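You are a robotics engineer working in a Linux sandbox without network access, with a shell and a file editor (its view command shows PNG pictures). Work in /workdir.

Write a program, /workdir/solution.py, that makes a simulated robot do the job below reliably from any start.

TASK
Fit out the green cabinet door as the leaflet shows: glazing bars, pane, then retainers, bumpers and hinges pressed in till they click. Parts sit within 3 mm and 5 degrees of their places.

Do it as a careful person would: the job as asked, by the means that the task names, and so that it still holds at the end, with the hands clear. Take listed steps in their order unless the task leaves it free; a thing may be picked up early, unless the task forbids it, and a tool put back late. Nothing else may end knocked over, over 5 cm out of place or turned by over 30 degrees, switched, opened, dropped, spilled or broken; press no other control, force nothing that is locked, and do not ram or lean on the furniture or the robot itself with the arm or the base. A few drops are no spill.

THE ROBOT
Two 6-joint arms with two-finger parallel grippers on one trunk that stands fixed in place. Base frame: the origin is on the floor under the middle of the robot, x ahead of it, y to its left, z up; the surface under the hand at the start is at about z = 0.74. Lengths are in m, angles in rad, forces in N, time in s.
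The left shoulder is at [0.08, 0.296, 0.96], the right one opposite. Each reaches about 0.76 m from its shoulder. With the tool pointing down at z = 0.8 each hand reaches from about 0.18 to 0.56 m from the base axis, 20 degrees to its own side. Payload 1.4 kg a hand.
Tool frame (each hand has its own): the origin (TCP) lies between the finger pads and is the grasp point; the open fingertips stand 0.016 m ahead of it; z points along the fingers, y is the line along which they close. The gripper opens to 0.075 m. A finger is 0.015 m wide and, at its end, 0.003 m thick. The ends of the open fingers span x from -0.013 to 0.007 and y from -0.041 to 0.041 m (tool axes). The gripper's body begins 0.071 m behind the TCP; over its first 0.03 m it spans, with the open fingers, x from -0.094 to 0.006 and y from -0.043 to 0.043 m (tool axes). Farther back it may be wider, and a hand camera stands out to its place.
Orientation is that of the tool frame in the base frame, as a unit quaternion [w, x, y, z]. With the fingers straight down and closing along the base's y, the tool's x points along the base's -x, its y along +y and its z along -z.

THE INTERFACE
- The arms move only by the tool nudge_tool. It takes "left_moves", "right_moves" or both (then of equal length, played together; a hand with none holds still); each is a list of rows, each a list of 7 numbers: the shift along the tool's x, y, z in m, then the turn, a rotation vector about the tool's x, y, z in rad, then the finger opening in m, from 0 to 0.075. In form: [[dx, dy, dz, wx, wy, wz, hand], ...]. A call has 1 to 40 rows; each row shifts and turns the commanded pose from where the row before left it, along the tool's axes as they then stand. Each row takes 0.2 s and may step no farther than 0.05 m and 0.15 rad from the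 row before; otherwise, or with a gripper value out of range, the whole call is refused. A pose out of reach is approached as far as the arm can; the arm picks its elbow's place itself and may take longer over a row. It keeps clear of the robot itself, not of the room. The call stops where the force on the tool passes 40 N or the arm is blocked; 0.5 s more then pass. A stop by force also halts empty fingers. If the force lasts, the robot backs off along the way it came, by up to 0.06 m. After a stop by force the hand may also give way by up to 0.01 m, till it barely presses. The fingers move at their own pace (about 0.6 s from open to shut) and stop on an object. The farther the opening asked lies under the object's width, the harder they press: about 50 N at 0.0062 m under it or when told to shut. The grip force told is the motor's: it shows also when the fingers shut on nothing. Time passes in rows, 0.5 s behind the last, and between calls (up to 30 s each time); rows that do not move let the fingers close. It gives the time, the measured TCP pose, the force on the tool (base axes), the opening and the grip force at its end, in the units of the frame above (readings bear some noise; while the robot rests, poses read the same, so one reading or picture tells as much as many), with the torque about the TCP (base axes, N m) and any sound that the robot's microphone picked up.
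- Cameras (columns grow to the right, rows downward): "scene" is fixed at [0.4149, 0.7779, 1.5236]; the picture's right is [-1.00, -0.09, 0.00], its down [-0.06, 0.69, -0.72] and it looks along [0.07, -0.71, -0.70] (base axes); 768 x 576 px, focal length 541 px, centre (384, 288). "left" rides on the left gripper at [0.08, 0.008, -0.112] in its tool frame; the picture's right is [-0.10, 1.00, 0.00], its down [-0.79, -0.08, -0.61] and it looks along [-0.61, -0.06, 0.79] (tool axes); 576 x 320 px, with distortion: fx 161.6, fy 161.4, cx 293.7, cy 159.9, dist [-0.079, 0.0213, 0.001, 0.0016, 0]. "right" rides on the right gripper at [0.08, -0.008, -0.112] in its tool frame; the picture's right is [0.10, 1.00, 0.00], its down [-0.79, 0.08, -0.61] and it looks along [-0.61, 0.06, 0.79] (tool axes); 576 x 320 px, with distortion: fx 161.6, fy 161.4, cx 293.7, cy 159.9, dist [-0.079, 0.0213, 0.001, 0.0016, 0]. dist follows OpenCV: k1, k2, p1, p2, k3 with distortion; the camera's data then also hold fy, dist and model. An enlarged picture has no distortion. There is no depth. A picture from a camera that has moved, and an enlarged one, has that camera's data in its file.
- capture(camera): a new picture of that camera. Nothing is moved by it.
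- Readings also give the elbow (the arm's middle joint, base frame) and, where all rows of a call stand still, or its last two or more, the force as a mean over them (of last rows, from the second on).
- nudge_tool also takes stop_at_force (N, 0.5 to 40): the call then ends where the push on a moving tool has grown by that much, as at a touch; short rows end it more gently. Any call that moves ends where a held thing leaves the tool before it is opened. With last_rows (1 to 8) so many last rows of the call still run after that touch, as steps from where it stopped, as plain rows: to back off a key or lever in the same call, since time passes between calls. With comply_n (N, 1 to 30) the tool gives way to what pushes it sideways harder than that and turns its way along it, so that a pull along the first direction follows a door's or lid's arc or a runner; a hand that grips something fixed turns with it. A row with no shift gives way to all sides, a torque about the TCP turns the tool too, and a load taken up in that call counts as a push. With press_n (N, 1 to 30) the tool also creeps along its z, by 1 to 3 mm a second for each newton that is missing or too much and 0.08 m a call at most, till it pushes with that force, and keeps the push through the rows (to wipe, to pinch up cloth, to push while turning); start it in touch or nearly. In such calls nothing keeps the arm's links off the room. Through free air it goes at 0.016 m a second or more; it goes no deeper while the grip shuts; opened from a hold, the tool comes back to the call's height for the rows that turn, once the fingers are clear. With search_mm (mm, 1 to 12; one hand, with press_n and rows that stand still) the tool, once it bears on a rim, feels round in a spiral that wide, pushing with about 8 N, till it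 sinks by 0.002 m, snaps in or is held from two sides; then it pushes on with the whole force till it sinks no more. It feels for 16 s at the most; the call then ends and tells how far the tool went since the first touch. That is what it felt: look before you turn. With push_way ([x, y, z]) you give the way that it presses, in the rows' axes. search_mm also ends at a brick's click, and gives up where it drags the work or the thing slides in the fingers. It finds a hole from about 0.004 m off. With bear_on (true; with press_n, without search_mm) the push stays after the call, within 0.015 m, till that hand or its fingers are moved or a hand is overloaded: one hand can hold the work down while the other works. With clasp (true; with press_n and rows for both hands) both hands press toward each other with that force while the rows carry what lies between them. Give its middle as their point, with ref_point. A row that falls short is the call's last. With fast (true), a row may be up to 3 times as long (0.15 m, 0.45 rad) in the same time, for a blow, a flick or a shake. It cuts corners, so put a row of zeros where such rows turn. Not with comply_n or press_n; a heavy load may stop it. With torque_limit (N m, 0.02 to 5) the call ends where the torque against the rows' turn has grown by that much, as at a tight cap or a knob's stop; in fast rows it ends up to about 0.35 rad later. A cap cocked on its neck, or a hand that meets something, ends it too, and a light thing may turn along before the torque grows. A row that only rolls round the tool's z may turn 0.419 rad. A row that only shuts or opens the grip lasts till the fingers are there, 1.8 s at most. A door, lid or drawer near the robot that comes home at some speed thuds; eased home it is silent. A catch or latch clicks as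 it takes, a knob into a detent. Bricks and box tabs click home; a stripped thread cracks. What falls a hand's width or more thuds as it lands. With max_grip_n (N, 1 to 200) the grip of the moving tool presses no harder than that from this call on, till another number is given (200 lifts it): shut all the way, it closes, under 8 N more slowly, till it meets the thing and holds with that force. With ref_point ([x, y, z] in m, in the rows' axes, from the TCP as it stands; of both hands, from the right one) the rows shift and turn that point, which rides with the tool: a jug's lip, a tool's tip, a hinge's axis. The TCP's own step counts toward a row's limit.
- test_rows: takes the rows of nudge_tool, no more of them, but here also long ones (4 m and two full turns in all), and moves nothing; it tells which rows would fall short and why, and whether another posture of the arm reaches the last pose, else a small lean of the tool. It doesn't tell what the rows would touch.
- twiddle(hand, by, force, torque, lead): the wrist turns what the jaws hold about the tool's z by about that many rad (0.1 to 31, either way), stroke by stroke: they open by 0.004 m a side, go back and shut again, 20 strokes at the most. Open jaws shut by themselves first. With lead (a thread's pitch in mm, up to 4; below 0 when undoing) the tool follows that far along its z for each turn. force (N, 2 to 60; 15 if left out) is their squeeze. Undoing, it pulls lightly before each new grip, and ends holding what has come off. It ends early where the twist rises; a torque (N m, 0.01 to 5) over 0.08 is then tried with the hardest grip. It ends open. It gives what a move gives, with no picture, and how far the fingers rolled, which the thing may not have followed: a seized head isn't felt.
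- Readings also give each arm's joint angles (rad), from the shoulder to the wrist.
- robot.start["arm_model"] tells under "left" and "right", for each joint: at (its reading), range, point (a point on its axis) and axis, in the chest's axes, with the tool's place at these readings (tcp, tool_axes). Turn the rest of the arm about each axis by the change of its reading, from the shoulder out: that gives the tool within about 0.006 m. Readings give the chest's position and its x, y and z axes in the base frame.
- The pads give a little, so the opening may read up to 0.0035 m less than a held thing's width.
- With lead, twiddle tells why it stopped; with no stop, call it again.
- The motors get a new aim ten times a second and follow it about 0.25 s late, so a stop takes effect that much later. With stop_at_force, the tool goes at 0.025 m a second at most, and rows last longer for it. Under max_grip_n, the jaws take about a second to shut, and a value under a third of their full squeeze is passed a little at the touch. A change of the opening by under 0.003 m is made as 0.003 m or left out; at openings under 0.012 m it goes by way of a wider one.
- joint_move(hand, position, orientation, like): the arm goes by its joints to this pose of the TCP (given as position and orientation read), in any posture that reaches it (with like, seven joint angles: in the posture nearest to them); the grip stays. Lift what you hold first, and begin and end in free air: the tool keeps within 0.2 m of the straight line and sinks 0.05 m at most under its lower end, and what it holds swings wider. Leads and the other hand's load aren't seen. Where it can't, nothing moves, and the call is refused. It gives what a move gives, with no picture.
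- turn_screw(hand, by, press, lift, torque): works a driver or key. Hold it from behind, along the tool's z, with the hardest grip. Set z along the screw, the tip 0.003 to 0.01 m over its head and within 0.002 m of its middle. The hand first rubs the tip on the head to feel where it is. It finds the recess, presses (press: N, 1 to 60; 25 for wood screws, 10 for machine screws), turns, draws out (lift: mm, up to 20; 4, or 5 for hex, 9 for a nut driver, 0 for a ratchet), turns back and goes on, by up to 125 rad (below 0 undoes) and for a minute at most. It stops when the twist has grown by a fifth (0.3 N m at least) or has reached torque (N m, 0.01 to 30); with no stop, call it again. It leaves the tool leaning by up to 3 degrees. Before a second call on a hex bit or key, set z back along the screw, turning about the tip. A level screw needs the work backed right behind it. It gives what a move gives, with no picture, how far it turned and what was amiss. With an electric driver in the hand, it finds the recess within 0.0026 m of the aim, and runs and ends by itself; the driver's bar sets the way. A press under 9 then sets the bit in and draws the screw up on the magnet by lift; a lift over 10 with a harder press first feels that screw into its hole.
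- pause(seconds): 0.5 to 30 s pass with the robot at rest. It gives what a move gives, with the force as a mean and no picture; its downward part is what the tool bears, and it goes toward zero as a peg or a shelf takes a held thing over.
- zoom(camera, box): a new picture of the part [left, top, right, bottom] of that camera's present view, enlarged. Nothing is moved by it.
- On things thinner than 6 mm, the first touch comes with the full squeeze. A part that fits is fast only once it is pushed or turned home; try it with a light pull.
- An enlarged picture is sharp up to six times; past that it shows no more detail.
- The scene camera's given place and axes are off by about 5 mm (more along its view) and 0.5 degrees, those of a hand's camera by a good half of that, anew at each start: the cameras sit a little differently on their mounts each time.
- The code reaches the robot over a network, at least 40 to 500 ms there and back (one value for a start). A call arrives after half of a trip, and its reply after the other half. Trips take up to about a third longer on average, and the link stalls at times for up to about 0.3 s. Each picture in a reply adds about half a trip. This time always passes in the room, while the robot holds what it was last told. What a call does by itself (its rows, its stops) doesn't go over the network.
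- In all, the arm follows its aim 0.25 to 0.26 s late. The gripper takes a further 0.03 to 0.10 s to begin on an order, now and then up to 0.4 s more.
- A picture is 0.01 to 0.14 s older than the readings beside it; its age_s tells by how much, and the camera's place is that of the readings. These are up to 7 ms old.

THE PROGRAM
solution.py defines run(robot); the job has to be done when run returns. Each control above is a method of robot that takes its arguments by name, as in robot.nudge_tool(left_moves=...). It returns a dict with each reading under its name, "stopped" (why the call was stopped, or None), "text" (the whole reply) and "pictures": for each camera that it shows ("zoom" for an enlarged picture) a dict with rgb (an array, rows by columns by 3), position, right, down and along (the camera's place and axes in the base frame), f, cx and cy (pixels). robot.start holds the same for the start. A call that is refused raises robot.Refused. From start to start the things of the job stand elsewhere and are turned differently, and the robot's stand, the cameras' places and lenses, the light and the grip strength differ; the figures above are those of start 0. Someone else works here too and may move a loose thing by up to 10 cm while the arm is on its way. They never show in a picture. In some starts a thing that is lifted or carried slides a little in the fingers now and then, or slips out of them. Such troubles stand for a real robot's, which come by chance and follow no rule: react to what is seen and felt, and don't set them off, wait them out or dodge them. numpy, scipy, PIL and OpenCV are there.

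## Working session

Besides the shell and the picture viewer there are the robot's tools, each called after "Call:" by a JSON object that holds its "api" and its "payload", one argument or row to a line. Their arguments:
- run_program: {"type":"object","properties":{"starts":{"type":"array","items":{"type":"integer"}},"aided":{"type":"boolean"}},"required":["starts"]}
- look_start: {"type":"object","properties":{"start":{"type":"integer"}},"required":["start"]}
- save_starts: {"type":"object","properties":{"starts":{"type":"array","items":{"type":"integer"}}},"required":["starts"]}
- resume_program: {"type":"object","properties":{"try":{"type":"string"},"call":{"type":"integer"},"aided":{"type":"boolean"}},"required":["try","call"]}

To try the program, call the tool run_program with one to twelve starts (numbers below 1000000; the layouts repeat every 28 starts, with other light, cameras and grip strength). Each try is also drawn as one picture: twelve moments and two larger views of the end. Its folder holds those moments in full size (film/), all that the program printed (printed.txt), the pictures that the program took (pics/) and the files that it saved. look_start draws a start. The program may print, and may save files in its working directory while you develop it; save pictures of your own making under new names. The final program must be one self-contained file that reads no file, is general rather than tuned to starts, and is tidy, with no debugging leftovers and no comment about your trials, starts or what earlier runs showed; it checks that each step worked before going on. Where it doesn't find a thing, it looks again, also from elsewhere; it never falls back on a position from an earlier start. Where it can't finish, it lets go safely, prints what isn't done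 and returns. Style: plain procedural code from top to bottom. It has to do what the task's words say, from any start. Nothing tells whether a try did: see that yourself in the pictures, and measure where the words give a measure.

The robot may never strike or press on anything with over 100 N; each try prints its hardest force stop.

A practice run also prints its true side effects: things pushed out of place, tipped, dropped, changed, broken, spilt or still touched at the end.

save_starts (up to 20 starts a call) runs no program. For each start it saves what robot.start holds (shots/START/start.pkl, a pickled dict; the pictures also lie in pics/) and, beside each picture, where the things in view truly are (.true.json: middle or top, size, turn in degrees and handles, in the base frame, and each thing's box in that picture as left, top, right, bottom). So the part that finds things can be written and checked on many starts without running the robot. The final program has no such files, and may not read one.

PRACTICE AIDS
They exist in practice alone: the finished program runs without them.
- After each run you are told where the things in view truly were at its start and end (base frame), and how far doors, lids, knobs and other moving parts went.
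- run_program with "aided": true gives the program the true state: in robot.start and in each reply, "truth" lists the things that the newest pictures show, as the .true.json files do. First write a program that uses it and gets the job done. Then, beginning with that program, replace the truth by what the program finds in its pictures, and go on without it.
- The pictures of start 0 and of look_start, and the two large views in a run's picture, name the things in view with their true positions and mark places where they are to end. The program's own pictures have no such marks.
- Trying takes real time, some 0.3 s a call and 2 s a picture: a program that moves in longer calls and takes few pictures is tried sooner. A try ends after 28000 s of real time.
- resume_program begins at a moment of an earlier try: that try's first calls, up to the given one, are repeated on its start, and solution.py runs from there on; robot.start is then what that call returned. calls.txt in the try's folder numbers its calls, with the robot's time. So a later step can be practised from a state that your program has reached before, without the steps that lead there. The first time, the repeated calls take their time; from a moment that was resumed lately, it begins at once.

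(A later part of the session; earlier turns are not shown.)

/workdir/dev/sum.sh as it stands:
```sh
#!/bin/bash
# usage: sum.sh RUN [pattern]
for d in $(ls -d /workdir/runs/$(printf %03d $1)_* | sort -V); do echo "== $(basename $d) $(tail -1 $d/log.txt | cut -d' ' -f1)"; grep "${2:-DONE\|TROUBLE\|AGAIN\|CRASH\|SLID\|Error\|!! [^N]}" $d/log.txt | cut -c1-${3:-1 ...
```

```bash
cd /workdir && ls && dev/sum.sh 42 "TURNS\|CRASH\|!!\|PICK\|TROUBLE" 300; wc -l src/*.py
```

```text
dev
pics
runs
shots
solution.py
src
start0
== 042_start59 
28/39s TURNS short bar [262. 73. 201. 41.] 28 -19 203 6 y-90 t0
29/39s PICK left short bar [-20.3 204. -0.4] yaw 0 tilt 15
46/70s  !! None ["left hand out of reach, approached as far as the arm can: row 6 (row 6: the arm would meet the robot's body; short by 0.009 m and 0.0 rad)"]
46/70s CRASH ^^^^^^^^^^^^^^^^^^^^^^^^^^^^^^^^^^^^^^^^^^^^^
== 042_start60 
28/42s TURNS long bar [310. 13. 205. -41.] 28 3 238 6 y1 t0
29/42s PICK left long bar [1.2 244.1 -0.7] yaw 1 tilt 15
46/73s  !! None ["left hand out of reach, approached as far as the arm can: row 7 (row 7: the arm would meet the robot's body; short by 0.012 m and 0.0 rad)"]
46/73s CRASH ^^^^^^^^^^^^^^^^^^^^^^^^^^^^^^^^^^^^^^^^^^^^^
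== 042_start102 
28/49s TURNS long bar [290. 57. 175. -54.] 28 -55 231 6 y4 t0
29/49s PICK left long bar [-60. 234.6 -1.2] yaw 4 tilt 15
43/81s  !! None ["left hand out of reach, approached as far as the arm can: row 6 (row 6: the arm would meet the robot's body; short by 0.008 m and 0.0 rad)"]
43/81s CRASH ^^^^^^^^^^^^^^^^^^^^^^^^^^^^^^^^^^^^^^^^^^^^^
   91 src/a_math.py
   92 src/b_shapes.py
  301 src/c_arm.py
  222 src/d_see.py
  170 src/e_look.py
  254 src/f_pick.py
  236 src/g_fit.py
  162 src/h_run.py
 1528 total
```

```bash
cd /workdir && cat src/a_math.py src/b_shapes.py src/c_arm.py
```

```text
import cv2
import numpy as np
from scipy.spatial import ConvexHull
from scipy.spatial.transform import Rotation

MM = 1e-3
UP = np.array([0.0, 0.0, 1.0])


# ---------------------------------------------------------------- poses

def unit(vector):
    return vector / (np.linalg.norm(vector) + 1e-12)


def rot(vector):
    return cv2.Rodrigues(np.array(vector, float))[0]


def rotvec(R):
    return Rotation.from_matrix(R).as_rotvec()


def pose(R, p):
    T = np.eye(4)
    T[:3, :3], T[:3, 3] = R, p
    return T


def flat(x, y, z, yaw=0.0):
    return pose(rot([0, 0, yaw]), [x, y, z])


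def inv(T):
    return pose(T[:3, :3].T, -T[:3, :3].T @ T[:3, 3])


def apply(T, points):
    return np.asarray(points) @ T[:3, :3].T + T[:3, 3]


def raised(T, height):
    return flat(0, 0, height) @ T


def yaw_of(T):
    return np.arctan2(T[1, 0], T[0, 0])


def moved(T, step):
    """T after a shift and a turn along its own axes."""
    return T @ pose(rot(step[3:]), step[:3])


def tipped(T, pivot, shift, turn):
    """T after a turn about one of its points and a shift."""
    return T @ pose(rot(turn), pivot + shift) @ flat(*-pivot)


def between(A, B):
    """The step, along A's axes, that takes A to B."""
    D = inv(A) @ B
    return np.r_[D[:3, 3], rotvec(D[:3, :3])]


def shifted(T, step):
    """T after a shift and a turn along the base's axes."""
    return pose(rot(step[3:]) @ T[:3, :3], T[:3, 3] + step[:3])


def gap(A, B):
    """The step, along the base's axes, that takes A to B."""
    return np.r_[B[:3, 3] - A[:3, 3], rotvec(B[:3, :3] @ A[:3, :3].T)]


def spread_about(point, spreads):
    """The covariance of a step whose turn is about a point other than the origin."""
    lever = np.eye(6)
    lever[:3, 3:] = np.cross(point, np.eye(3)).T
    return lever @ np.diag(np.square(spreads)) @ lever.T


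def from_axes(axes, position):
    U, _, V = np.linalg.svd(np.array(axes, float).T)
    return pose(U @ V, position)


class Trouble(Exception):
    """A step did not work."""


# ---------------------------------------------------------------- shapes, in mm

WOOD, GREEN, DARK, HOLE, WHITE, GREY, METAL, BLUE, GLASS, HAND, VAGUE = range(11)
# How each surface looks beside the table top: the coolness of its hue, its log brightness and their spreads.
LOOKS = np.array([[0, -0.1, 0.15, 0.35], [1.25, -0.6, 0.3, 0.45], [0.9, -1.4, 0.6, 0.45], [0.1, -0.6, 0.3, 0.6],
                  [0.75, 0.15, 0.2, 0.45], [1.0, -0.5, 0.2, 0.4], [0.85, 0.2, 0.2, 0.4], [2.4, -0.5, 0.5, 0.5],
                  [0.6, -0.1, 0.25, 0.4]])
SIDE_LOOK = {GREEN: DARK}


def box(x, y, z, look):
    low, high = np.sort(np.array([x, y, z], float) * MM).T
    corners = np.array([[a, b, c] for a in (low[0], high[0]) for b in (low[1], high[1]) for c in (low[2], high[2])])
    lines = [(corners[i], corners[i | k]) for i in range(8) for k in (1, 2, 4) if not i & k]
    planes = np.c_[np.r_[np.eye(3), -np.eye(3)], np.r_[-high, low]]
    return dict(planes=planes, lines=lines, corners=corners, look=look)


def cylinder(x, y, radius, z, look):
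    solid = box((x - radius, x + radius), (y - radius, y + radius), z, look)
    return dict(solid, planes=solid['planes'][[2, 5]], lines=[], round=np.array([x, y, radius, *z]) * MM)


def hull(points, look):
    points = np.array(points, float) * MM
    return dict(planes=np.unique(ConvexHull(points).equations.round(7), axis=0), lines=[], corners=points, look=look)


def rolled(bar, turns):
    """A bar's shape after some quarter turns about its length."""
    turn = pose(rot([turns * np.pi / 2, 0, 0]), [0, 0, 6 + turns % 2]) @ flat(0, 0, -6)
    return [box(*apply(turn, solid['corners'][[0, -1]] / MM).T, GREEN) for solid in bar]


def gripper_shape(opening):
    shape = [box((-100, 10), (-52, 52), (-200, -62), HAND)]
    for s in (1, -1):
        cuts = [[(x, s * (opening / MM / 2 + y), z) for x in xs for y in ys] for z, xs, ys in
                ((17, (-4, 7.8), (-0.6, 3.5)), (-8, (-20, 8), (-0.6, 8.5)), (-66, (-92, 9), (-0.6, 35)))]
        shape += [hull(cuts[0] + cuts[1], HAND), hull(cuts[1] + cuts[2], HAND)]
    return shape


# The door's frame is the frame of all places: its origin lies on the table under the door's middle,
# x points to the hinge side and y along the door.
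TOP, LEDGE, NOTCH = 22, 17, 5
SHORT_BARS = [-41, 41]
RETAINER_HOLES = [(0, -137), (87, 0), (0, 137), (-87, 0)]
BUMPER_HOLES = [(-105, -155), (-105, 155)]
CUPS = [(107.4, -110), (107.4, 110)]


def door_shape():
    shape = []
    for s in (1, -1):
        shape += [box((s * 80, s * 130), (-180, 180), (0.8, TOP), GREEN),
                  box((-130, 130), (s * 130, s * 180), (0.8, TOP), GREEN),
                  box((s * 72, s * 80), (-130, 130), (0.8, NOTCH), GREEN),
                  box((-80, 80), (s * 122, s * 130), (0.8, NOTCH), GREEN)]
        shape += [box((s * 72, s * 80), y, (0.8, LEDGE), GREEN) for y in ((-130, -48.6), (-33.4, 33.4), (48.6, 130))]
        shape += [box(x, (s * 122, s * 130), (0.8, LEDGE), GREEN) for x in ((-80, -7.6), (7.6, 80))]
        shape += [box((s * 90, s * 145), (t * 140, t * 195), (0, 14), VAGUE) for t in (1, -1)]
    face = (TOP, TOP + 0.01)
    shape += [cylinder(x, y, 3.25, face, HOLE) for x, y in RETAINER_HOLES + BUMPER_HOLES]
    for x, y in CUPS:
        shape += [cylinder(x, y, 17.55, face, HOLE)]
        shape += [cylinder(x - 9.5, y + d, 4.05, face, HOLE) for d in (24.5, -24.5)]
    return shape


DOOR = door_shape()
BAR = (-6.85, 6.85)  # what shows of a bar's width between its bevels
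LONG_BAR = [box((-128, 128), BAR, (0, 6), GREEN)] + [
    box(x, BAR, (1.5, 12), GREEN) for x in ((-129.5, -48.6), (-33.4, 33.4), (48.6, 129.5))]
SHORT_BAR = [box((-79.5, 79.5), BAR, (6, 12), GREEN)] + [
    box((s * 7.6, s * x), BAR, (z, 12), GREEN) for s in (1, -1) for x, z in ((78, 0), (79.5, 1.5))]
PANE = [box((-129, 129), (-79, 79), (0, 4), GLASS), box((-24, 24), (-30, 30), (4.3, 4.31), BLUE),
        box((-24, 24), (-1.5, 1.5), (4, 34), BLUE)]
RETAINER = [cylinder(0, 0, r, z, WHITE) for r, z in (
    (2.1, (0, 10)), (3, (0.9, 10)), (12.4, (10, 12.7)), (7, (10, 23.6)), (6.2, (10, 24.8)))]
BUMPER = [cylinder(0, 0, r, z, GREY) for r, z in ((2.4, (0.6, 11)), (3, (2, 11)), (8, (10.8, 20)), (7.3, (10.8, 21.2)))]
HINGE = [cylinder(0, 0, 17.2, (0, 12), VAGUE), box((-18.9, 2.1), (-32.4, 32.4), (12, 13.5), METAL),
         cylinder(0, 0, 18.2, (12, 13.5), METAL), box((-5, 8), (-6, 6), (13, 26), VAGUE),
         box((-2, 12), (-8, 8), (24, 79.5), VAGUE)] + [cylinder(-9.5, y, 3.8, (1.6, 12), WHITE) for y in (24.5, -24.5)]
# A hinge that has toppled lies on the rim of its cup and the tip of its arm, which points along x.
TOPPLED = pose(rot([0, np.radians(94), 0]), [0, 0, 0.018])
TOPPLED_HINGE = [box((0, 12), (-15, 15), (0, 35), VAGUE), box((13, 14.5), (-32.4, 32.4), (15, 36), WOOD),
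                 box((14, 79), (-8, 8), (2, 16), VAGUE), box((30, 79), (-7.8, 7.8), (16, 16.3), METAL)] + [
    box((2.5, 13), (y - 3.5, y + 3.5), (23.5, 30.5), WHITE) for y in (24.5, -24.5)]
BLOCK_TOP = [cylinder(0, 0, 22, (0, 9.9), WOOD)]


# ---------------------------------------------------------------- the arms

JOINTS = [0, 1, 3, 4, 5, 6]
DEAD_BAND = np.array([4.5, 14.5, 9.5, 10.5, 9.5, 8.5]) * 1e-3  # rad that an aim leads its joint before friction gives
BACKLASH = np.array([3.3, 0, 0, 0, 1.3, 1.3]) * 1e-3  # rad, each way
STIFFNESS = np.array([80.0, 80, 80, 10, 10, 10])  # N m a rad
OPEN = 0.075
TABLE = 0.74
BENT = 0.66  # rad of elbow to plan for: a straight arm trips the force stop
FINGERTIP = np.array([6, 0, 15.5]) * MM  # the fingers' lowest corner when the tool leans
# What the readings get wrong: the base's pose, joint offsets, joint scales, sag and the tool's place.
ERROR_SPREAD = np.r_[0.05, 0.05, 0.008, 0.003, 0.003, 0.15, np.full(6, 0.05), np.full(6, 0.008),
                     0.01, 0.015, 0.01, 0.005, np.full(3, 0.002)]


def make_hand(robot, name):
    model = robot.start['arm_model'][name]
    chest = np.array(robot.start['chest position'])
    axes = np.array(model['axis'])[JOINTS]
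    home = from_axes(model['tool_axes'], model['tcp'] + chest)
    at = np.array(model['at'])[JOINTS]
    lens = robot.start['pictures'][name]
    hand = dict(robot=robot, name=name, side=1 if name == 'left' else -1, at=at, home=home, lens=lens,
                limits=np.array(model['range'])[JOINTS], points=np.array(model['point'])[JOINTS] + chest,
                axes=axes / np.linalg.norm(axes, axis=1)[:, None],
                mount=inv(home) @ from_axes([lens['right'], lens['down'], lens['along']], lens['position']),
                aim=at, aim_pose=home, q=at, slack=np.zeros(6), grip=OPEN, clicked=False, gain=np.ones(3),
                base=flat(0, 0, -TABLE), errors=np.zeros(len(ERROR_SPREAD)), sightings=[], fix=np.zeros(6),
                held=None, adrift=False, mishaps=0)
    take_reading(hand, robot.start)
    return hand


def chain(hand, q):
    """The tool's pose in the base frame, and a point on each joint's axis with that axis."""
    T, points, axes = np.eye(4), [], []
    for point, axis, angle in zip(hand['points'], hand['axes'], q - hand['at']):
        points.append(apply(T, point))
        axes.append(T[:3, :3] @ axis)
        R = rot(axis * angle)
        T = T @ pose(R, point - R @ point)
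    return T @ hand['home'], np.array(points), np.array(axes)


def jacobian(hand, q, point=(0, 0, 0), frame=np.eye(4)):
    T, points, axes = chain(hand, q)
    return np.vstack([frame[:3, :3] @ np.cross(axes, apply(T, point) - points).T, frame[:3, :3] @ axes.T])


def true_angles(hand, q, errors):
    T, points, axes = chain(hand, q)
    lever = np.cross(apply(T, [-0.044, 0, -0.12]) - points, -UP)
    load = (lever * axes).sum(1)[1:5] / [0.3, 0.3, 0.12, 0.12]
    return q + errors[6:12] + errors[12:18] * (q - hand['at']) + np.r_[0, errors[18:22] * load, 0]


def modelled(hand, q, errors):
    """Where the tool is in the door's frame when its links stand at the read angles q."""
    base = moved(hand['base'], errors[:6])
    return base @ chain(hand, true_angles(hand, q, errors))[0] @ flat(*errors[22:])


def tool_at(hand, q):
    return shifted(modelled(hand, q, hand['errors']), hand['fix'])


def links(hand):
    return hand['q'] + hand['slack']


def tool(hand):
    return tool_at(hand, links(hand))


def camera(hand):
    return tool(hand) @ hand['mount']


def true_jacobian(hand, q, point=(0, 0, 0)):
    return jacobian(hand, true_angles(hand, q, hand['errors']), point, moved(hand['base'], hand['errors'][:6]))


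def calibrate(hand):
    """Fit the arm's errors to all poses in which its camera has seen the door."""
    weight = 1 / np.array([0.001, 0.001, 0.001, 0.004, 0.004, 0.004])

    def misses(errors):
        seen = [gap(modelled(hand, q, errors), T) * weight for q, T in hand['sightings']]
        return np.concatenate(seen + [errors / ERROR_SPREAD])

    for _ in range(2):
        errors = hand['errors']
        miss = misses(errors)
        J = np.array([misses(errors + step) - miss for step in np.eye(len(errors)) * 1e-5]).T / 1e-5
        hand['errors'] = errors - np.linalg.lstsq(J, miss, rcond=None)[0]


def solve(hand, goal, q=None, elbow=0.47):
    """The read angles that put the tool at the goal, or None if the arm cannot get there."""
    q = (hand['q'] if q is None else q).copy()
    low, high = hand['limits'][:, 0] + 0.04, hand['limits'][:, 1] - 0.01
    low[2] = elbow
    for _ in range(40):
        miss = gap(tool_at(hand, q), goal)
        if np.abs(miss).max() < 2e-5:
            return q
        J = true_jacobian(hand, q)
        step = np.linalg.solve(J.T @ J + 1e-5 * np.eye(6), J.T @ miss)
        q = np.clip(q + step * min(1, 0.4 / np.abs(step).max()), low, high)
    return None


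def leaning(point, yaw, tilt):
    """The tool with its fingertips at a point, facing along yaw and leaning back from upright by tilt."""
    R = rot([0, 0, yaw]) @ rot([0, -tilt, 0]) @ np.diag([-1.0, 1, -1])
    return pose(R, point - R @ FINGERTIP)


def from_base(hand, x, y, z, yaw, tilt):
    """A tool pose given in the robot's base frame, with y and yaw (degrees) to the hand's own side."""
    base = moved(hand['base'], hand['errors'][:6])
    return base @ leaning(np.array([x, hand['side'] * y, z]), hand['side'] * np.radians(yaw), np.radians(tilt))


def foot_of(hand):
    return apply(moved(hand['base'], hand['errors'][:6]), hand['points'][0])[:2]


def outward(hand, point):
    """The yaw of the line from the arm's foot to a point."""
    x, y = point[:2] - foot_of(hand)
    return np.arctan2(y, x)


def listen(hand, reply):
    hand['clicked'] |= 'snap' in reply['text'] or 'click' in reply['text']


def take_reading(hand, reply):
    """Merge the read angles and the finer read position into one set of joint angles."""
    name = hand['name']
    q = np.array(reply[name + '_joint angles'])[JOINTS]
    read = pose(Rotation.from_quat(np.roll(reply[name + '_orientation'], -1)).as_matrix(), reply[name + '_position'])
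    weight = np.array([6, 6, 6, 0.8, 0.8, 0.8])
    J = jacobian(hand, q) * weight[:, None]
    q = q + np.linalg.solve(J.T @ J + np.eye(6), J.T @ (gap(chain(hand, q)[0], read) * weight))
    hand['slack'] = np.clip(hand['slack'] - (q - hand['q']), -BACKLASH, BACKLASH)
    listen(hand, reply)
    hand.update(q=q, width=reply[name + '_grip_width'])
    note_reply(hand, reply)  #D


def play(hand, aims, fast=False):
    """Send the motors through these joint aims. False if the robot stopped or fell short on the way."""
    rows = []
    for aim in aims:
        start = hand['aim_pose']
        way = gap(start, chain(hand, aim)[0])
        count = int(max(np.linalg.norm(way[:3]) / 0.045, np.linalg.norm(way[3:]) / 0.14) / (3 if fast else 1)) + 1
        for k in range(1, count + 1):
            following = shifted(start, way * k / count)
            rows.append([*between(hand['aim_pose'], following).tolist(), float(hand['grip'])])
            hand['aim_pose'] = following
        hand['aim'] = aim
    for first in range(0, len(rows), 40):
        reply = hand['robot'].nudge_tool(**{hand['name'] + '_moves': rows[first:first + 40]}, fast=fast)
        take_reading(hand, reply)
        if reply['stopped'] or 'out of reach' in reply['text']:
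            hand.update(aim=hand['q'], aim_pose=chain(hand, hand['q'])[0], adrift=True)
            if 'left the tool' in reply['text']:
                hand['held'] = None
                raise Trouble('a part slipped out of the %s hand' % hand['name'])
            return False
    return True


def reach(hand, goal, q=None):
    q = solve(hand, goal, q)
    if q is None:
        raise Trouble('a pose is out of reach')
    return q


def has_room(hand, goals):
    """Whether the arm keeps clear of the robot's own body through these poses."""
    path = [solve(hand, goal, hand['at']) for goal in goals]
    if any(q is None for q in path):
        return False
    poses = [hand['aim_pose']] + [chain(hand, q)[0] for q in path]
    rows = [[*between(A, B).tolist(), float(hand['grip'])] for A, B in zip(poses, poses[1:])]
    DBG['calls'] += 1  #D
    return 'body' not in hand['robot'].test_rows(**{hand['name'] + '_moves': rows})['text']


def follow(hand, path, load=0.0):
    """Run through joint angles, leading each joint by its friction and by the load it is to bear."""
    aims, lead, previous = [], hand['aim'] - hand['q'], links(hand)
    for q in path:
        moving = np.abs(q - previous) > 0.0003
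        resting = np.clip(lead, -0.6 * DEAD_BAND, 0.6 * DEAD_BAND)
        lead = np.where(moving, np.sign(q - previous) * (DEAD_BAND + BACKLASH), resting)
        aims.append(q + lead - np.where(moving, 0, hand['slack']) + load)
        previous = q
    if not play(hand, aims):
        raise Trouble('the %s arm was stopped' % hand['name'])


def load_for(hand, point, force, torque=(0, 0, 0)):
    """How far the aims must lead the soft joints for a point of the tool to push with this force."""
    return true_jacobian(hand, hand['q'], point).T @ np.r_[force, torque] / STIFFNESS


def eased(count):
    return (1 - np.cos(np.pi * np.arange(1, count + 1) / count)) / 2


def reset_aim(hand, q):
    """Stops and changes of grip can shift the motors' aim, so give it anew, at angles where the arm stands freely."""
    T = chain(hand, q)[0]
    reply = hand['robot'].joint_move(hand=hand['name'], position=T[:3, 3].tolist(), like=np.insert(q, 2, 0).tolist(),
                                     orientation=np.roll(Rotation.from_matrix(T[:3, :3]).as_quat(), 1).tolist())
    take_reading(hand, reply)
    aim = hand['q'] if reply['stopped'] else q
    hand.update(aim=aim, aim_pose=chain(hand, aim)[0], adrift=bool(reply['stopped']))


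def travel(hand, goal):
    """Go to a far pose by the joints."""
    if hand['adrift']:
        reset_aim(hand, hand['q'])
    hand['fix'] = np.zeros(6)
    start, end = links(hand), reach(hand, goal)
    count = int(max(np.abs(end - start).max() / 0.075, np.linalg.norm(gap(tool(hand), goal)[:3]) / 0.025)) + 2
    follow(hand, [start + (end - start) * k for k in eased(count)])
    log('  travel lead', (hand['aim'] - hand['q']) * 1e3) if (np.abs(hand['aim'] - hand['q']) > 2.5 * DEAD_BAND).any() else None  #D


def glide(hand, goal, step=0.012):
    """Go to a near pose in a straight line."""
    start, path = tool(hand), [links(hand)]
    way = gap(start, goal)
    for k in eased(int(max(np.linalg.norm(way[:3]) / step, np.linalg.norm(way[3:]) / 0.06)) + 2):
        path.append(reach(hand, shifted(start, way * k), path[-1]))
    follow(hand, path[1:])
    return path[-1]


def hover(hand, goal):
    """Glide down through free air, and take what the joints then lack as an error in the motors' aim."""
    if tool(hand)[2, 3] < goal[2, 3] + 0.01:
        glide(hand, raised(goal, 0.02))
    lack = glide(hand, goal) - links(hand)
    drift = np.sign(lack) * np.clip(np.abs(lack) - 0.004, 0, 0.03)
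    log('  hover', lack * 1e3) if np.abs(lack).max() > 0.01 else None  #D
    if drift.any():
        hand.update(aim=hand['aim'] - drift, aim_pose=chain(hand, hand['aim'] - drift)[0], adrift=True)


def drawn_in(hand, goal):
    """The goal, brought toward the robot as far as the arm's reach demands."""
    back = -flat(0, 0, 0, outward(hand, goal[:3, 3]))[:3, 0]
    for distance in (0, 0.01, 0.025, 0.05, 0.08):
        nearer = flat(*distance * back) @ goal
        if solve(hand, nearer, elbow=BENT) is not None:
            return nearer
    raise Trouble('a pose is out of reach')


def rise(hand, height):
    glide(hand, drawn_in(hand, raised(tool(hand), height)), height / 4)


def fine_angles(hand, goal, point):
    """Angles that put a point of the tool where the goal has it, leaving the two coarsest joints as they stand."""
    q, coarse, fine = reach(hand, goal), [0, 2], [1, 3, 4, 5]
    J = true_jacobian(hand, q, point) * np.array([1, 1, 1, 0.03, 0.03, 0.1])[:, None]
    change = np.zeros(6)
    change[coarse] = (links(hand) - q)[coarse]
    change[fine] = np.linalg.lstsq(J[:, fine], -J @ change, rcond=None)[0]
    return q + change


def come_down(hand, goal, point, above, below):
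    """Line the tool up over the goal and lower it steadily. Friction allows no small steps, so all have a run-up."""
    if np.linalg.norm(gap(tool(hand), raised(goal, above))[:2]) > 0.003:
        glide(hand, raised(goal, above))
    for _ in range(3):
        q = fine_angles(hand, goal, point)
        off = np.abs(q - links(hand)) > np.array([np.inf] * 4 + [0.002, 0.003])
        if off.any():
            back = np.where(off, q - DEAD_BAND - 0.02, hand['q'])
            play(hand, [back, back, np.where(off, q + DEAD_BAND + BACKLASH, hand['q'])])
    high, low = (np.r_[fine_angles(hand, raised(goal, height), point)[:4], links(hand)[4:]]
                 for height in (above + 0.004, -below))
    count = int((above + below) / 0.002) + 3
    follow(hand, [high] + [high + (low - high) * k / count for k in range(count + 1)])


def set_grip(hand, opening):
    hand.update(grip=opening, adrift=True)
    play(hand, [hand['q']] * 3)
```

```bash
cd /workdir && cat src/d_see.py src/e_look.py
```

```text
# ---------------------------------------------------------------- matching shapes to pictures

WOOD_RGB = np.array([175.0, 130.0, 78.0])


def project(picture, points):
    return points[..., :2] / np.maximum(points[..., 2:], 1e-3) * picture['f'] + picture['centre']


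def rays(picture, pixels):
    return np.c_[(pixels - picture['centre']) / picture['f'], np.ones(len(pixels))]


def appearance(rgb):
    level = np.log(rgb + 6)
    return np.stack([1 - (level[..., 0] - level[..., 2]) / 0.77, level[..., 1] - np.log(136)], -1)


def entry(solid, eye, directions):
    """How far along each ray it enters the convex solid."""
    planes = solid['planes']
    rate = planes[:, :3] @ directions.T
    rate[rate == 0] = 1e-12
    t = -(planes[:, :3] @ eye + planes[:, 3])[:, None] / rate
    near, far = np.where(rate < 0, t, 0).max(0), np.where(rate > 0, t, np.inf).min(0)
    if 'round' in solid:
        off = eye[:2] - solid['round'][:2]
        a, b = directions[:, 0] ** 2 + directions[:, 1] ** 2 + 1e-12, directions[:, :2] @ off
        root = np.sqrt(np.maximum(b * b - a * (off @ off - solid['round'][2] ** 2), 0))
        near, far = np.maximum(near, (-b - root) / a), np.minimum(far, (-b + root) / a)
    return np.where((near < far) & (near > 0), near, np.inf)


def cast(bodies, directions):
    """Depth and look of what each ray meets. A body is a shape and its pose before the camera."""
    depth, look = np.full(len(directions), np.inf), np.full(len(directions), WOOD)
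    for shape, T in bodies:
        eye, local = inv(T)[:3, 3], directions @ T[:3, :3]
        for solid in shape:
            t = entry(solid, eye, local)
            hit = np.flatnonzero(t < depth)
            on_top = eye[2] + t[hit] * local[hit, 2] > solid['corners'][-1, 2] - 2e-5
            if solid['look'] == GREEN:
                # A painted side that is seen at a glancing angle mirrors what lies behind it.
                face = (solid['planes'] @ np.c_[eye + t[hit, None] * local[hit], np.ones(len(hit))].T).argmax(0)
                shows = on_top | (np.abs(local[hit, face % 3]) > 0.1 * np.linalg.norm(local[hit], axis=1))
                hit, on_top = hit[shows], on_top[shows]
            look[hit] = np.where(on_top, solid['look'], SIDE_LOOK.get(solid['look'], solid['look']))
            depth[hit] = t[hit]
    return depth, look


def outline(shape, eye):
    """Points along all edges of a shape, and the edges' directions there."""
    points, tangents = [], []
    for solid in shape:
        lines = list(solid['lines'])
        if 'round' in solid:
            x, y, r, low, high = solid['round']
            a = np.linspace(0, 2 * np.pi, int(2 * np.pi * r / (0.5 * MM)), endpoint=False)
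            for z in (low, high):
                points.append(np.c_[x + r * np.cos(a), y + r * np.sin(a), np.full(len(a), z)])
                tangents.append(np.c_[-np.sin(a), np.cos(a), 0 * a])
            toward = np.arctan2(eye[1] - y, eye[0] - x)
            aside = np.arccos(min(1, r / np.hypot(eye[0] - x, eye[1] - y)))
            for b in (toward - aside, toward + aside):
                lines.append([np.array([x + r * np.cos(b), y + r * np.sin(b), z]) for z in (low, high)])
        for p, q in lines:
            count = int(np.linalg.norm(q - p) / (0.7 * MM)) + 1
            points.append(p + np.outer((np.arange(count) + 0.5) / count, q - p))
            tangents.append(np.tile((q - p) / np.linalg.norm(q - p), (count, 1)))
    return np.vstack(points), np.vstack(tangents)


def visible_edges(picture, shape, T, others):
    """The edge points that show in the picture: point, pixel, normal and the looks on both sides."""
    points, tangents = outline(shape, inv(T)[:3, 3])
    seen = apply(T, points)
    pixels = project(picture, seen)
    size = np.array(picture['rgb'].shape[1::-1])
    keep = (seen[:, 2] > 0.02) & (pixels > 6).all(1) & (pixels < size - 7).all(1)
    points, seen, pixels = points[keep], seen[keep], pixels[keep]
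    along = project(picture, seen + 1e-5 * tangents[keep] @ T[:3, :3].T) - pixels
    along /= np.linalg.norm(along, axis=1)[:, None] + 1e-12
    bodies = [(shape, T)] + others
    cells = np.c_[pixels // 4, seen[:, 2] // 0.003, np.arctan2(along[:, 1], along[:, 0]) % np.pi // 0.5]
    keep = np.unique(cells @ [1, 1e3, 1e6, 1e9], return_index=True)[1]
    keep = keep[cast(bodies, rays(picture, pixels[keep]))[0] > seen[keep, 2] - 0.7 * MM]
    points, pixels, normals = points[keep], pixels[keep], along[keep, ::-1] * [1, -1]
    beside = np.vstack([pixels + k * normals for k in (-2.5, -0.15, 0.15, 2.5)])
    look = cast(bodies, rays(picture, beside))[1].reshape(4, -1)
    keep = (look[0] == look[1]) & (look[2] == look[3]) & (look[1] != look[2]) & (look < HAND).all(0)
    return points[keep], pixels[keep], normals[keep], look[1, keep], look[2, keep]


def find_edges(picture, pixels, normals, inner, outer, reach):
    """How far along its normal each edge really lies, and whether it was found at all."""
    s = np.arange(-reach - 3, reach + 3.01, 0.5)
    profile = 0
    for k in (-1.2, 0, 1.2):
        at = ((pixels + k * normals[:, ::-1] * [1, -1])[:, None] + s[:, None] * normals[:, None]).astype(np.float32)
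        strip = cv2.remap(picture['rgb'], at[..., 0], at[..., 1], cv2.INTER_CUBIC, borderMode=cv2.BORDER_REPLICATE)
        profile = profile + strip / 3
    profile = np.maximum(profile, 0)
    looks = appearance(profile)
    before, after = looks[:, :-10], looks[:, 10:]
    inner, outer = LOOKS[inner][:, None], LOOKS[outer][:, None]
    wanted = (outer - inner)[..., :2]
    telling = wanted / (outer ** 2 + inner ** 2)[..., 2:]
    step = ((after - before) * telling).sum(2) / (wanted * telling).sum(2)
    unlike = (((after - outer[..., :2]) / outer[..., 2:]) ** 2
              + ((before - inner[..., :2]) / inner[..., 2:]) ** 2).sum(2) / 6
    change = profile[:, 8:] - profile[:, :-8]
    slope = ((profile[:, 6:-2] + profile[:, 5:-3] - profile[:, 3:-5] - profile[:, 2:-6]) * change).sum(2)
    slope /= np.linalg.norm(change, axis=2) + 1
    middle = slope[:, 1:-1]
    peak = (middle >= slope[:, :-2]) & (middle > slope[:, 2:]) & (middle > 6) & (step > 0.25)
    score = peak * np.minimum(step, 1) * np.sqrt(np.abs(middle)) / (1 + unlike) / (1 + 0.5 * (s[5:-5] / reach) ** 2)
    i, j = np.arange(len(pixels)), score.argmax(1) + 1
    a, b, c = slope[i, j - 1], slope[i, j], slope[i, j + 1]
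    return s[j + 4] + 0.25 * (c - a) / np.maximum(2 * b - a - c, 1e-6), score.max(1) > 0


def match(pictures, shape, guess, spread, others, reaches, riders=(), start=None):
    """Fit a shape's pose before the camera to its edges in pictures taken from one place.

    spread is the guess's uncertainty along the shape's axes, others are bodies that stay put and riders
    bodies that move with it. Gives the pose, the share of edges that agree (of all, and of those that
    run in the worst direction), their count and a score.
    """
    T = guess if start is None else start
    prior = np.diag(1 / np.square(spread)) if np.ndim(spread) == 1 else np.linalg.inv(spread)
    for reach in reaches:
        found, expected = [np.zeros((0, 7))], np.zeros((2, 2))
        for picture in pictures:
            around = list(others) + [(rider, T @ place) for rider, place in riders]
            points, pixels, normals, inner, outer = visible_edges(picture, shape, T, around)
            if len(points):
                offset, ok = find_edges(picture, pixels, normals, inner, outer, reach)
                edges = pixels + offset[:, None] * normals
                picture['dbg'][id(shape)] = (pixels, edges, ok)  #D
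                slack = np.maximum(1, picture['f'] * 0.22 * MM / apply(T, points)[:, 2:])
                found.append(np.c_[points, rays(picture, edges)[:, :2], normals * picture['f'] / slack][ok])
                expected += normals.T @ normals
        points, edges, normals = np.split(np.vstack(found), [3, 5], axis=1)
        if len(points) < 6:
            return dict(pose=T, share=0.0, weakest=0.0, count=0, score=0.0)
        for scale in np.geomspace(reach, max(reach / 6, 0.6), 8):
            seen = apply(T, points)
            miss = ((edges - seen[:, :2] / seen[:, 2:]) * normals).sum(1)
            pull = np.c_[normals, -(normals * seen[:, :2]).sum(1) / seen[:, 2]] / seen[:, 2:] @ T[:3, :3]
            J = np.c_[pull, np.cross(points, pull)]
            weight = 1 / (1 + (miss / scale) ** 2) ** 2 / max(scale, 1.5) ** 2
            info = J.T @ (J * weight[:, None]) + prior
            T = moved(T, np.linalg.solve(info, J.T @ (weight * miss) + prior @ between(T, guess)))
    agreeing, away = normals[np.abs(miss) < 1.5], between(T, guess)
    agreeing /= np.linalg.norm(agreeing, axis=1)[:, None]
    count, share = len(agreeing), len(agreeing) / np.trace(expected)
    weakest = np.linalg.eigvals(np.linalg.solve(expected + np.eye(2), agreeing.T @ agreeing)).real.min()
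    score = count * np.sqrt(share) * np.exp(-0.07 * np.sqrt(away @ prior @ away))
    return dict(pose=T, share=share, weakest=weakest, count=count, score=score)


def best_of(fits):
    return max(fits, key=lambda fit: fit['score'])


def search(pictures, shape, fit, guess, spread, others, reaches, steps, riders=()):
    """Try to better a fit by matching anew from poses that lie some steps off it."""
    for step in steps:
        for sign in (1, -1):
            start = moved(fit['pose'], sign * np.array(step))
            fit = best_of([fit, match(pictures, shape, guess, spread, others, reaches, riders, start)])
    return fit


def surface_map(picture, kind):
    """1 where a pixel has the colour of that kind of surface."""
    rgb = cv2.GaussianBlur(picture['rgb'], (0, 0), 0.7)
    cool, bright = np.moveaxis(appearance(rgb), -1, 0)
    green = np.log((rgb[..., 1] + 6) / (rgb[..., 0] + 6))
    masks = {GREEN: (cool > 0.6) & (cool < 2) & (bright < -0.4) & (green > 0.1),
             BLUE: (cool > 1.9) & (rgb[..., 2] > 1.2 * rgb[..., 1]),
             WHITE: (cool > 0.55) & (cool < 1.3) & (bright > 0.05),
             GREY: (cool > 0.7) & (cool < 1.6) & (bright > -0.9) & (bright < 0.2) & (green < 0.14),
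             METAL: (cool > 0.5) & (cool < 1.4) & (bright > -0.5)}
    return masks[kind].astype(np.float32)


def candidates(picture, camera, shape, kind, level, yaws, hidden, cell, count):
    """Likely poses of a shape that stands on the table, from a top view of its colour at one level."""
    half = int(0.5 / cell)
    ground = (np.mgrid[-half:half + 1, -half:half + 1].T * cell).reshape(-1, 2)
    ahead = camera[:2, 2] / np.linalg.norm(camera[:2, 2])
    ground = ground + camera[:2, 3] + 0.2 * ahead
    pixels = project(picture, apply(inv(camera), np.c_[ground, np.full(len(ground), level)]))
    pixels = pixels.reshape(2 * half + 1, -1, 2).astype(np.float32)
    evidence = 2 * surface_map(picture, kind) - 1
    height, width = evidence.shape
    coarse = np.mgrid[1:width:4, 1:height:4].T
    covered = np.isfinite(cast(hidden, rays(picture, coarse.reshape(-1, 2)))[0]).reshape(coarse.shape[:2])
    evidence[cv2.resize(covered.astype(np.uint8), (width, height), interpolation=cv2.INTER_NEAREST) > 0] = 0
    top_view = cv2.remap(evidence, pixels[..., 0], pixels[..., 1], cv2.INTER_LINEAR)
    solids = [s for s in shape if s['look'] == kind and s['corners'][-1, 2] > 0.005 * (kind != BLUE)]
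    radius = int(max(np.linalg.norm(s['corners'][:, :2], axis=1).max() for s in solids) / cell) + 7
    grid = (np.mgrid[-radius:radius + 1, -radius:radius + 1].T * cell).reshape(-1, 2)
    best, best_yaw = np.full(top_view.shape, -1.0), np.zeros(top_view.shape)
    for yaw in yaws:
        local = np.c_[grid @ rot([0, 0, yaw])[:2, :2], np.full(len(grid), -1e3)]
        inside = np.isfinite(cast([(solids, flat(0, 0, -1e3))], local)[0]).reshape(2 * radius + 1, -1)
        distance = cv2.distanceTransform((~inside).astype(np.uint8), cv2.DIST_L2, 3)
        rim = (distance > 2) & (distance < 6)
        score = cv2.filter2D(top_view, -1, (inside / inside.sum() - rim / rim.sum()).astype(np.float32) / 2)
        best_yaw[score > best], best = yaw, np.maximum(best, score)
    found = []
    while len(found) < count and best.max() > 0.3:
        row, column = np.unravel_index(best.argmax(), best.shape)
        found.append((flat(*ground[row * (2 * half + 1) + column], 0, best_yaw[row, column]), best.max()))
        cv2.circle(best, (int(column), int(row)), 12, -1, -1)
    return found


# ---------------------------------------------------------------- looking

def snap(hand, window):
    """An enlarged picture of a window of the hand's camera, balanced on the table's colour."""
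    reply = hand['robot'].zoom(camera=hand['name'], box=[float(k) for k in window])
    listen(hand, reply)
    shot = reply['pictures']['zoom']
    sample = shot['rgb'][::4, ::4].reshape(-1, 3) + 1.0
    wood = sample[(sample[:, 0] > 1.5 * sample[:, 2]) & (sample[:, 0] > sample[:, 1]) & (sample[:, 0] > 70)]
    if len(wood) > 0.15 * len(sample):
        hand['gain'] = WOOD_RGB / np.median(wood, axis=0)
    picture = dict(rgb=(shot['rgb'] * hand['gain']).astype(np.float32), f=shot['f'],
                   centre=np.array([shot['cx'], shot['cy']]) - 0.5)
    note_picture(hand, picture, shot)  #D
    return picture


def whole_view(hand):
    height, width = hand['lens']['rgb'].shape[:2]
    return snap(hand, [0, 0, width, height])


def close_up(hand, points, margin):
    """A picture of just these points of the door's frame, with a margin in pixels."""
    lens = hand['lens']
    size = np.array(lens['rgb'].shape[1::-1])
    seen = apply(inv(camera(hand)), np.atleast_2d(points))
    seen[:, 2] = np.maximum(seen[:, 2], np.maximum(0.02, np.linalg.norm(seen[:, :2], axis=1) / 2.2))
    K = np.array([[lens['f'], 0, lens['cx']], [0, lens['fy'], lens['cy']], [0, 0, 1]])
    pixels = cv2.projectPoints(seen, np.zeros(3), np.zeros(3), K, np.array(lens['dist'], float))[0][:, 0]
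    low, high = np.clip(pixels.min(0) - margin, 0, size), np.clip(pixels.max(0) + margin, 0, size)
    half = size / 2 * np.clip(((high - low) / size).max(), 1 / 6, 1)
    middle = np.clip((low + high) / 2, half, size - half)
    return snap(hand, np.clip(np.r_[middle - half, middle + half], 0, np.r_[size, size]))


def own_bodies(hand):
    """The gripper and what it holds, as its camera sees them."""
    T = inv(hand['mount'])
    held = hand['held']
    return [(gripper_shape(hand['width']), T)] + ([(held['kind']['shape'], T @ held['pose'])] if held else [])


def sight_door(hand, fitted, pictures, spread=(0.003, 0.012), reaches=(9, 5, 3, 2), learn=False):
    """Correct the hand's idea of its pose by the door in these pictures."""
    view, others = camera(hand), own_bodies(hand)
    covariance = spread_about(view[:3, 3], np.repeat(spread, 3))
    fit = best_of(match(pictures, DOOR, inv(view), covariance, others, reaches[k:], fitted) for k in (0, 1))
    if fit['share'] < 0.8 and spread[0] > 0.01:
        steps = np.eye(6)[:2] * 1.5 * spread[0]
        fit = search(pictures, DOOR, fit, inv(view), covariance, others, reaches[1:], steps, fitted)
    seen = inv(fit['pose']) @ inv(hand['mount'])
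    log('  door', round(fit['share'], 2), fit['count'], gap(tool(hand), seen) * 1e3)  #D
    if fit['share'] < (0.68 if learn else 0.45) or fit['count'] < 80:
        return False
    if learn:
        hand['sightings'].append((links(hand), seen))
        calibrate(hand)
    hand['fix'] = gap(modelled(hand, links(hand), hand['errors']), seen)
    return True


def fingertip_pixels(pictures):
    """The two fingertips, which stay dark in all pictures while the room behind them changes."""
    first = pictures[0]
    brightest = 0
    for picture in pictures:
        shift = np.c_[np.eye(2), first['centre'] - picture['centre']]
        brightest = np.maximum(brightest, cv2.warpAffine(picture['rgb'][..., 0], shift, first['rgb'].shape[1::-1],
                                                         borderMode=cv2.BORDER_REPLICATE))
    brightest = cv2.GaussianBlur(brightest, (0, 0), 0.8)
    dark = brightest < (np.percentile(brightest, 4) + np.median(brightest)) / 2
    labels = cv2.connectedComponents(cv2.morphologyEx(dark.astype(np.uint8), cv2.MORPH_OPEN, np.ones((3, 3))))[1]
    touching = np.bincount(labels[-3], minlength=3)
    tips = []
    for label in np.argsort(-touching[1:])[:2] + 1:
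        rows, columns = np.nonzero(labels == label)
        if touching[label] < 20 or np.ptp(columns[rows < rows.min() + 12]) > 22:
            return None
        tips.append([columns[rows < rows.min() + 4].mean(), rows.min() - 0.5])
    return np.array(sorted(tips))


def place_camera(hand, pictures):
    """Find the camera's true place on the gripper from where it sees the open fingertips."""
    tips = fingertip_pixels(pictures)
    if tips is None:
        return False
    directions = rays(pictures[0], tips) @ hand['mount'][:3, :3].T
    across = [np.eye(3) - np.outer(d, d) / (d @ d) for d in directions]
    ends = [FINGERTIP + [0, s * (hand['width'] / 2 + 1.3 * MM), 0] for s in (-1, 1)]
    place = np.linalg.solve(sum(across), sum(A @ end for A, end in zip(across, ends)))
    log('mount', tips.ravel(), (place - hand['mount'][:3, 3]) @ hand['mount'][:3, :3] * 1e3, [round(float(np.linalg.norm(A @ (end - place))) * 1e3, 2) for A, end in zip(across, ends)])  #D
    if np.linalg.norm(place - hand['mount'][:3, 3]) > 0.04 or np.linalg.norm(across[0] @ (ends[0] - place)) > 0.001:
        return False
    change = flat(*(hand['mount'][:3, 3] - place))
    hand['mount'] = pose(hand['mount'][:3, :3], place)
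    hand['sightings'] = [(q, T @ change) for q, T in hand['sightings']]
    return True


def fit_door(hand, picture):
    """The best fit of the door anywhere in a picture, or None."""
    eye, others, spread, fits = camera(hand), own_bodies(hand), [0.04] * 3 + [0.12] * 3, []
    steps = np.diag([0.025, 0.025, 0.02, 0, 0, 0.15])[[1, 0, 5, 2, 1, 0]]
    for place, _ in candidates(picture, eye, DOOR, GREEN, TOP * MM, np.radians(range(0, 180, 12)), others, 0.005, 2):
        guess = inv(eye) @ place
        fits.append(match([picture], DOOR, guess, spread, others, (20, 12, 8, 5, 3, 2)))
    if not fits:
        return None
    fit = best_of(fits)
    fit = search([picture], DOOR, fit, fit['pose'], spread, others, (12, 8, 5, 3, 2), steps)
    fits = [match([picture], DOOR, fit['pose'] @ flat(0, 0, 0, turn), spread, others, (5, 3, 2)) for turn in (0, np.pi)]
    log('door fits', [(round(f['share'], 2), f['count']) for f in fits])  #D
    return best_of(fits)


def find_door(hand):
    """Look for the door from above and make its frame the hand's frame."""
    for view in ((0.40, 0.06, 1.0, -30, 12), (0.36, 0.10, 0.96, -20, 20),
                 (0.42, 0.2, 1.0, -50, 20), (0.40, 0.3, 1.0, 0, 15)):
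        travel(hand, from_base(hand, *view))
        fit = fit_door(hand, whole_view(hand))
        if fit and fit['share'] > 0.72 and fit['count'] > 200:
            door = camera(hand) @ fit['pose']
            hand['base'] = inv(flat(door[0, 3], door[1, 3], 0, yaw_of(door))) @ hand['base']
            hand['sightings'].append((links(hand), inv(fit['pose']) @ inv(hand['mount'])))
            calibrate(hand)
            return
    raise Trouble('the door was not found')


def get_bearings(hand):
    """Find the door, then learn the arm's errors and its camera's place from several views of it."""
    def fingertips():
        x, y = hand['lens']['cx'], hand['lens']['cy']
        return snap(hand, [x - 90, y - 62, x + 90, y + 38])

    hand['grip'], fingers = OPEN, []
    for view in ((0.32, 0.42, 0.98, 10, 0), (0.34, 0.33, 0.94, 0, 0), (0.30, 0.22, 0.92, 0, 0)):
        travel(hand, from_base(hand, *view))
        fingers.append(fingertips())
    find_door(hand)
    views = ((0.40, 0.08, 0.88, -25, 12), (0.47, 0.06, 0.88, -75, 30), (0.43, 0.03, 0.86, 0, 33),
             (0.50, 0.02, 0.88, -35, 47), (0.40, 0.14, 0.92, -50, 35))
    placed = False
    for k, view in enumerate(views + views):
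        if k >= len(views) and placed and len(hand['sightings']) >= 4:
            break
        travel(hand, from_base(hand, *view))
        pictures = [whole_view(hand)]
        if sight_door(hand, [], pictures, (0.015, 0.05), (16, 10, 6, 3)):
            pictures.append(close_up(hand, [[x, y, 0.02] for x in (-0.02, 0.13) for y in (-0.12, 0.12)], 0))
            sight_door(hand, [], pictures, reaches=(4, 3, 2), learn=True)
        if not placed:
            fingers.append(fingertips())
            placed = place_camera(hand, fingers)
    if not placed or len(hand['sightings']) < 4:
        raise Trouble('the %s hand could not get its bearings' % hand['name'])
    calibrate(hand)
    log('errors', hand['errors'] * 1e3, 'door in base', inv(moved(hand['base'], hand['errors'][:6]))[:3, 3] * 1e3)  #D
    for q, T in hand['sightings']: log('  res', gap(modelled(hand, q, hand['errors']), T) * 1e3)  #D


def park(hand):
    goal = from_base(hand, 0.32, 0.42, 0.98, 25, 10)
    if np.linalg.norm(gap(tool(hand), goal)[:3]) > 0.03:
        travel(hand, goal)
```

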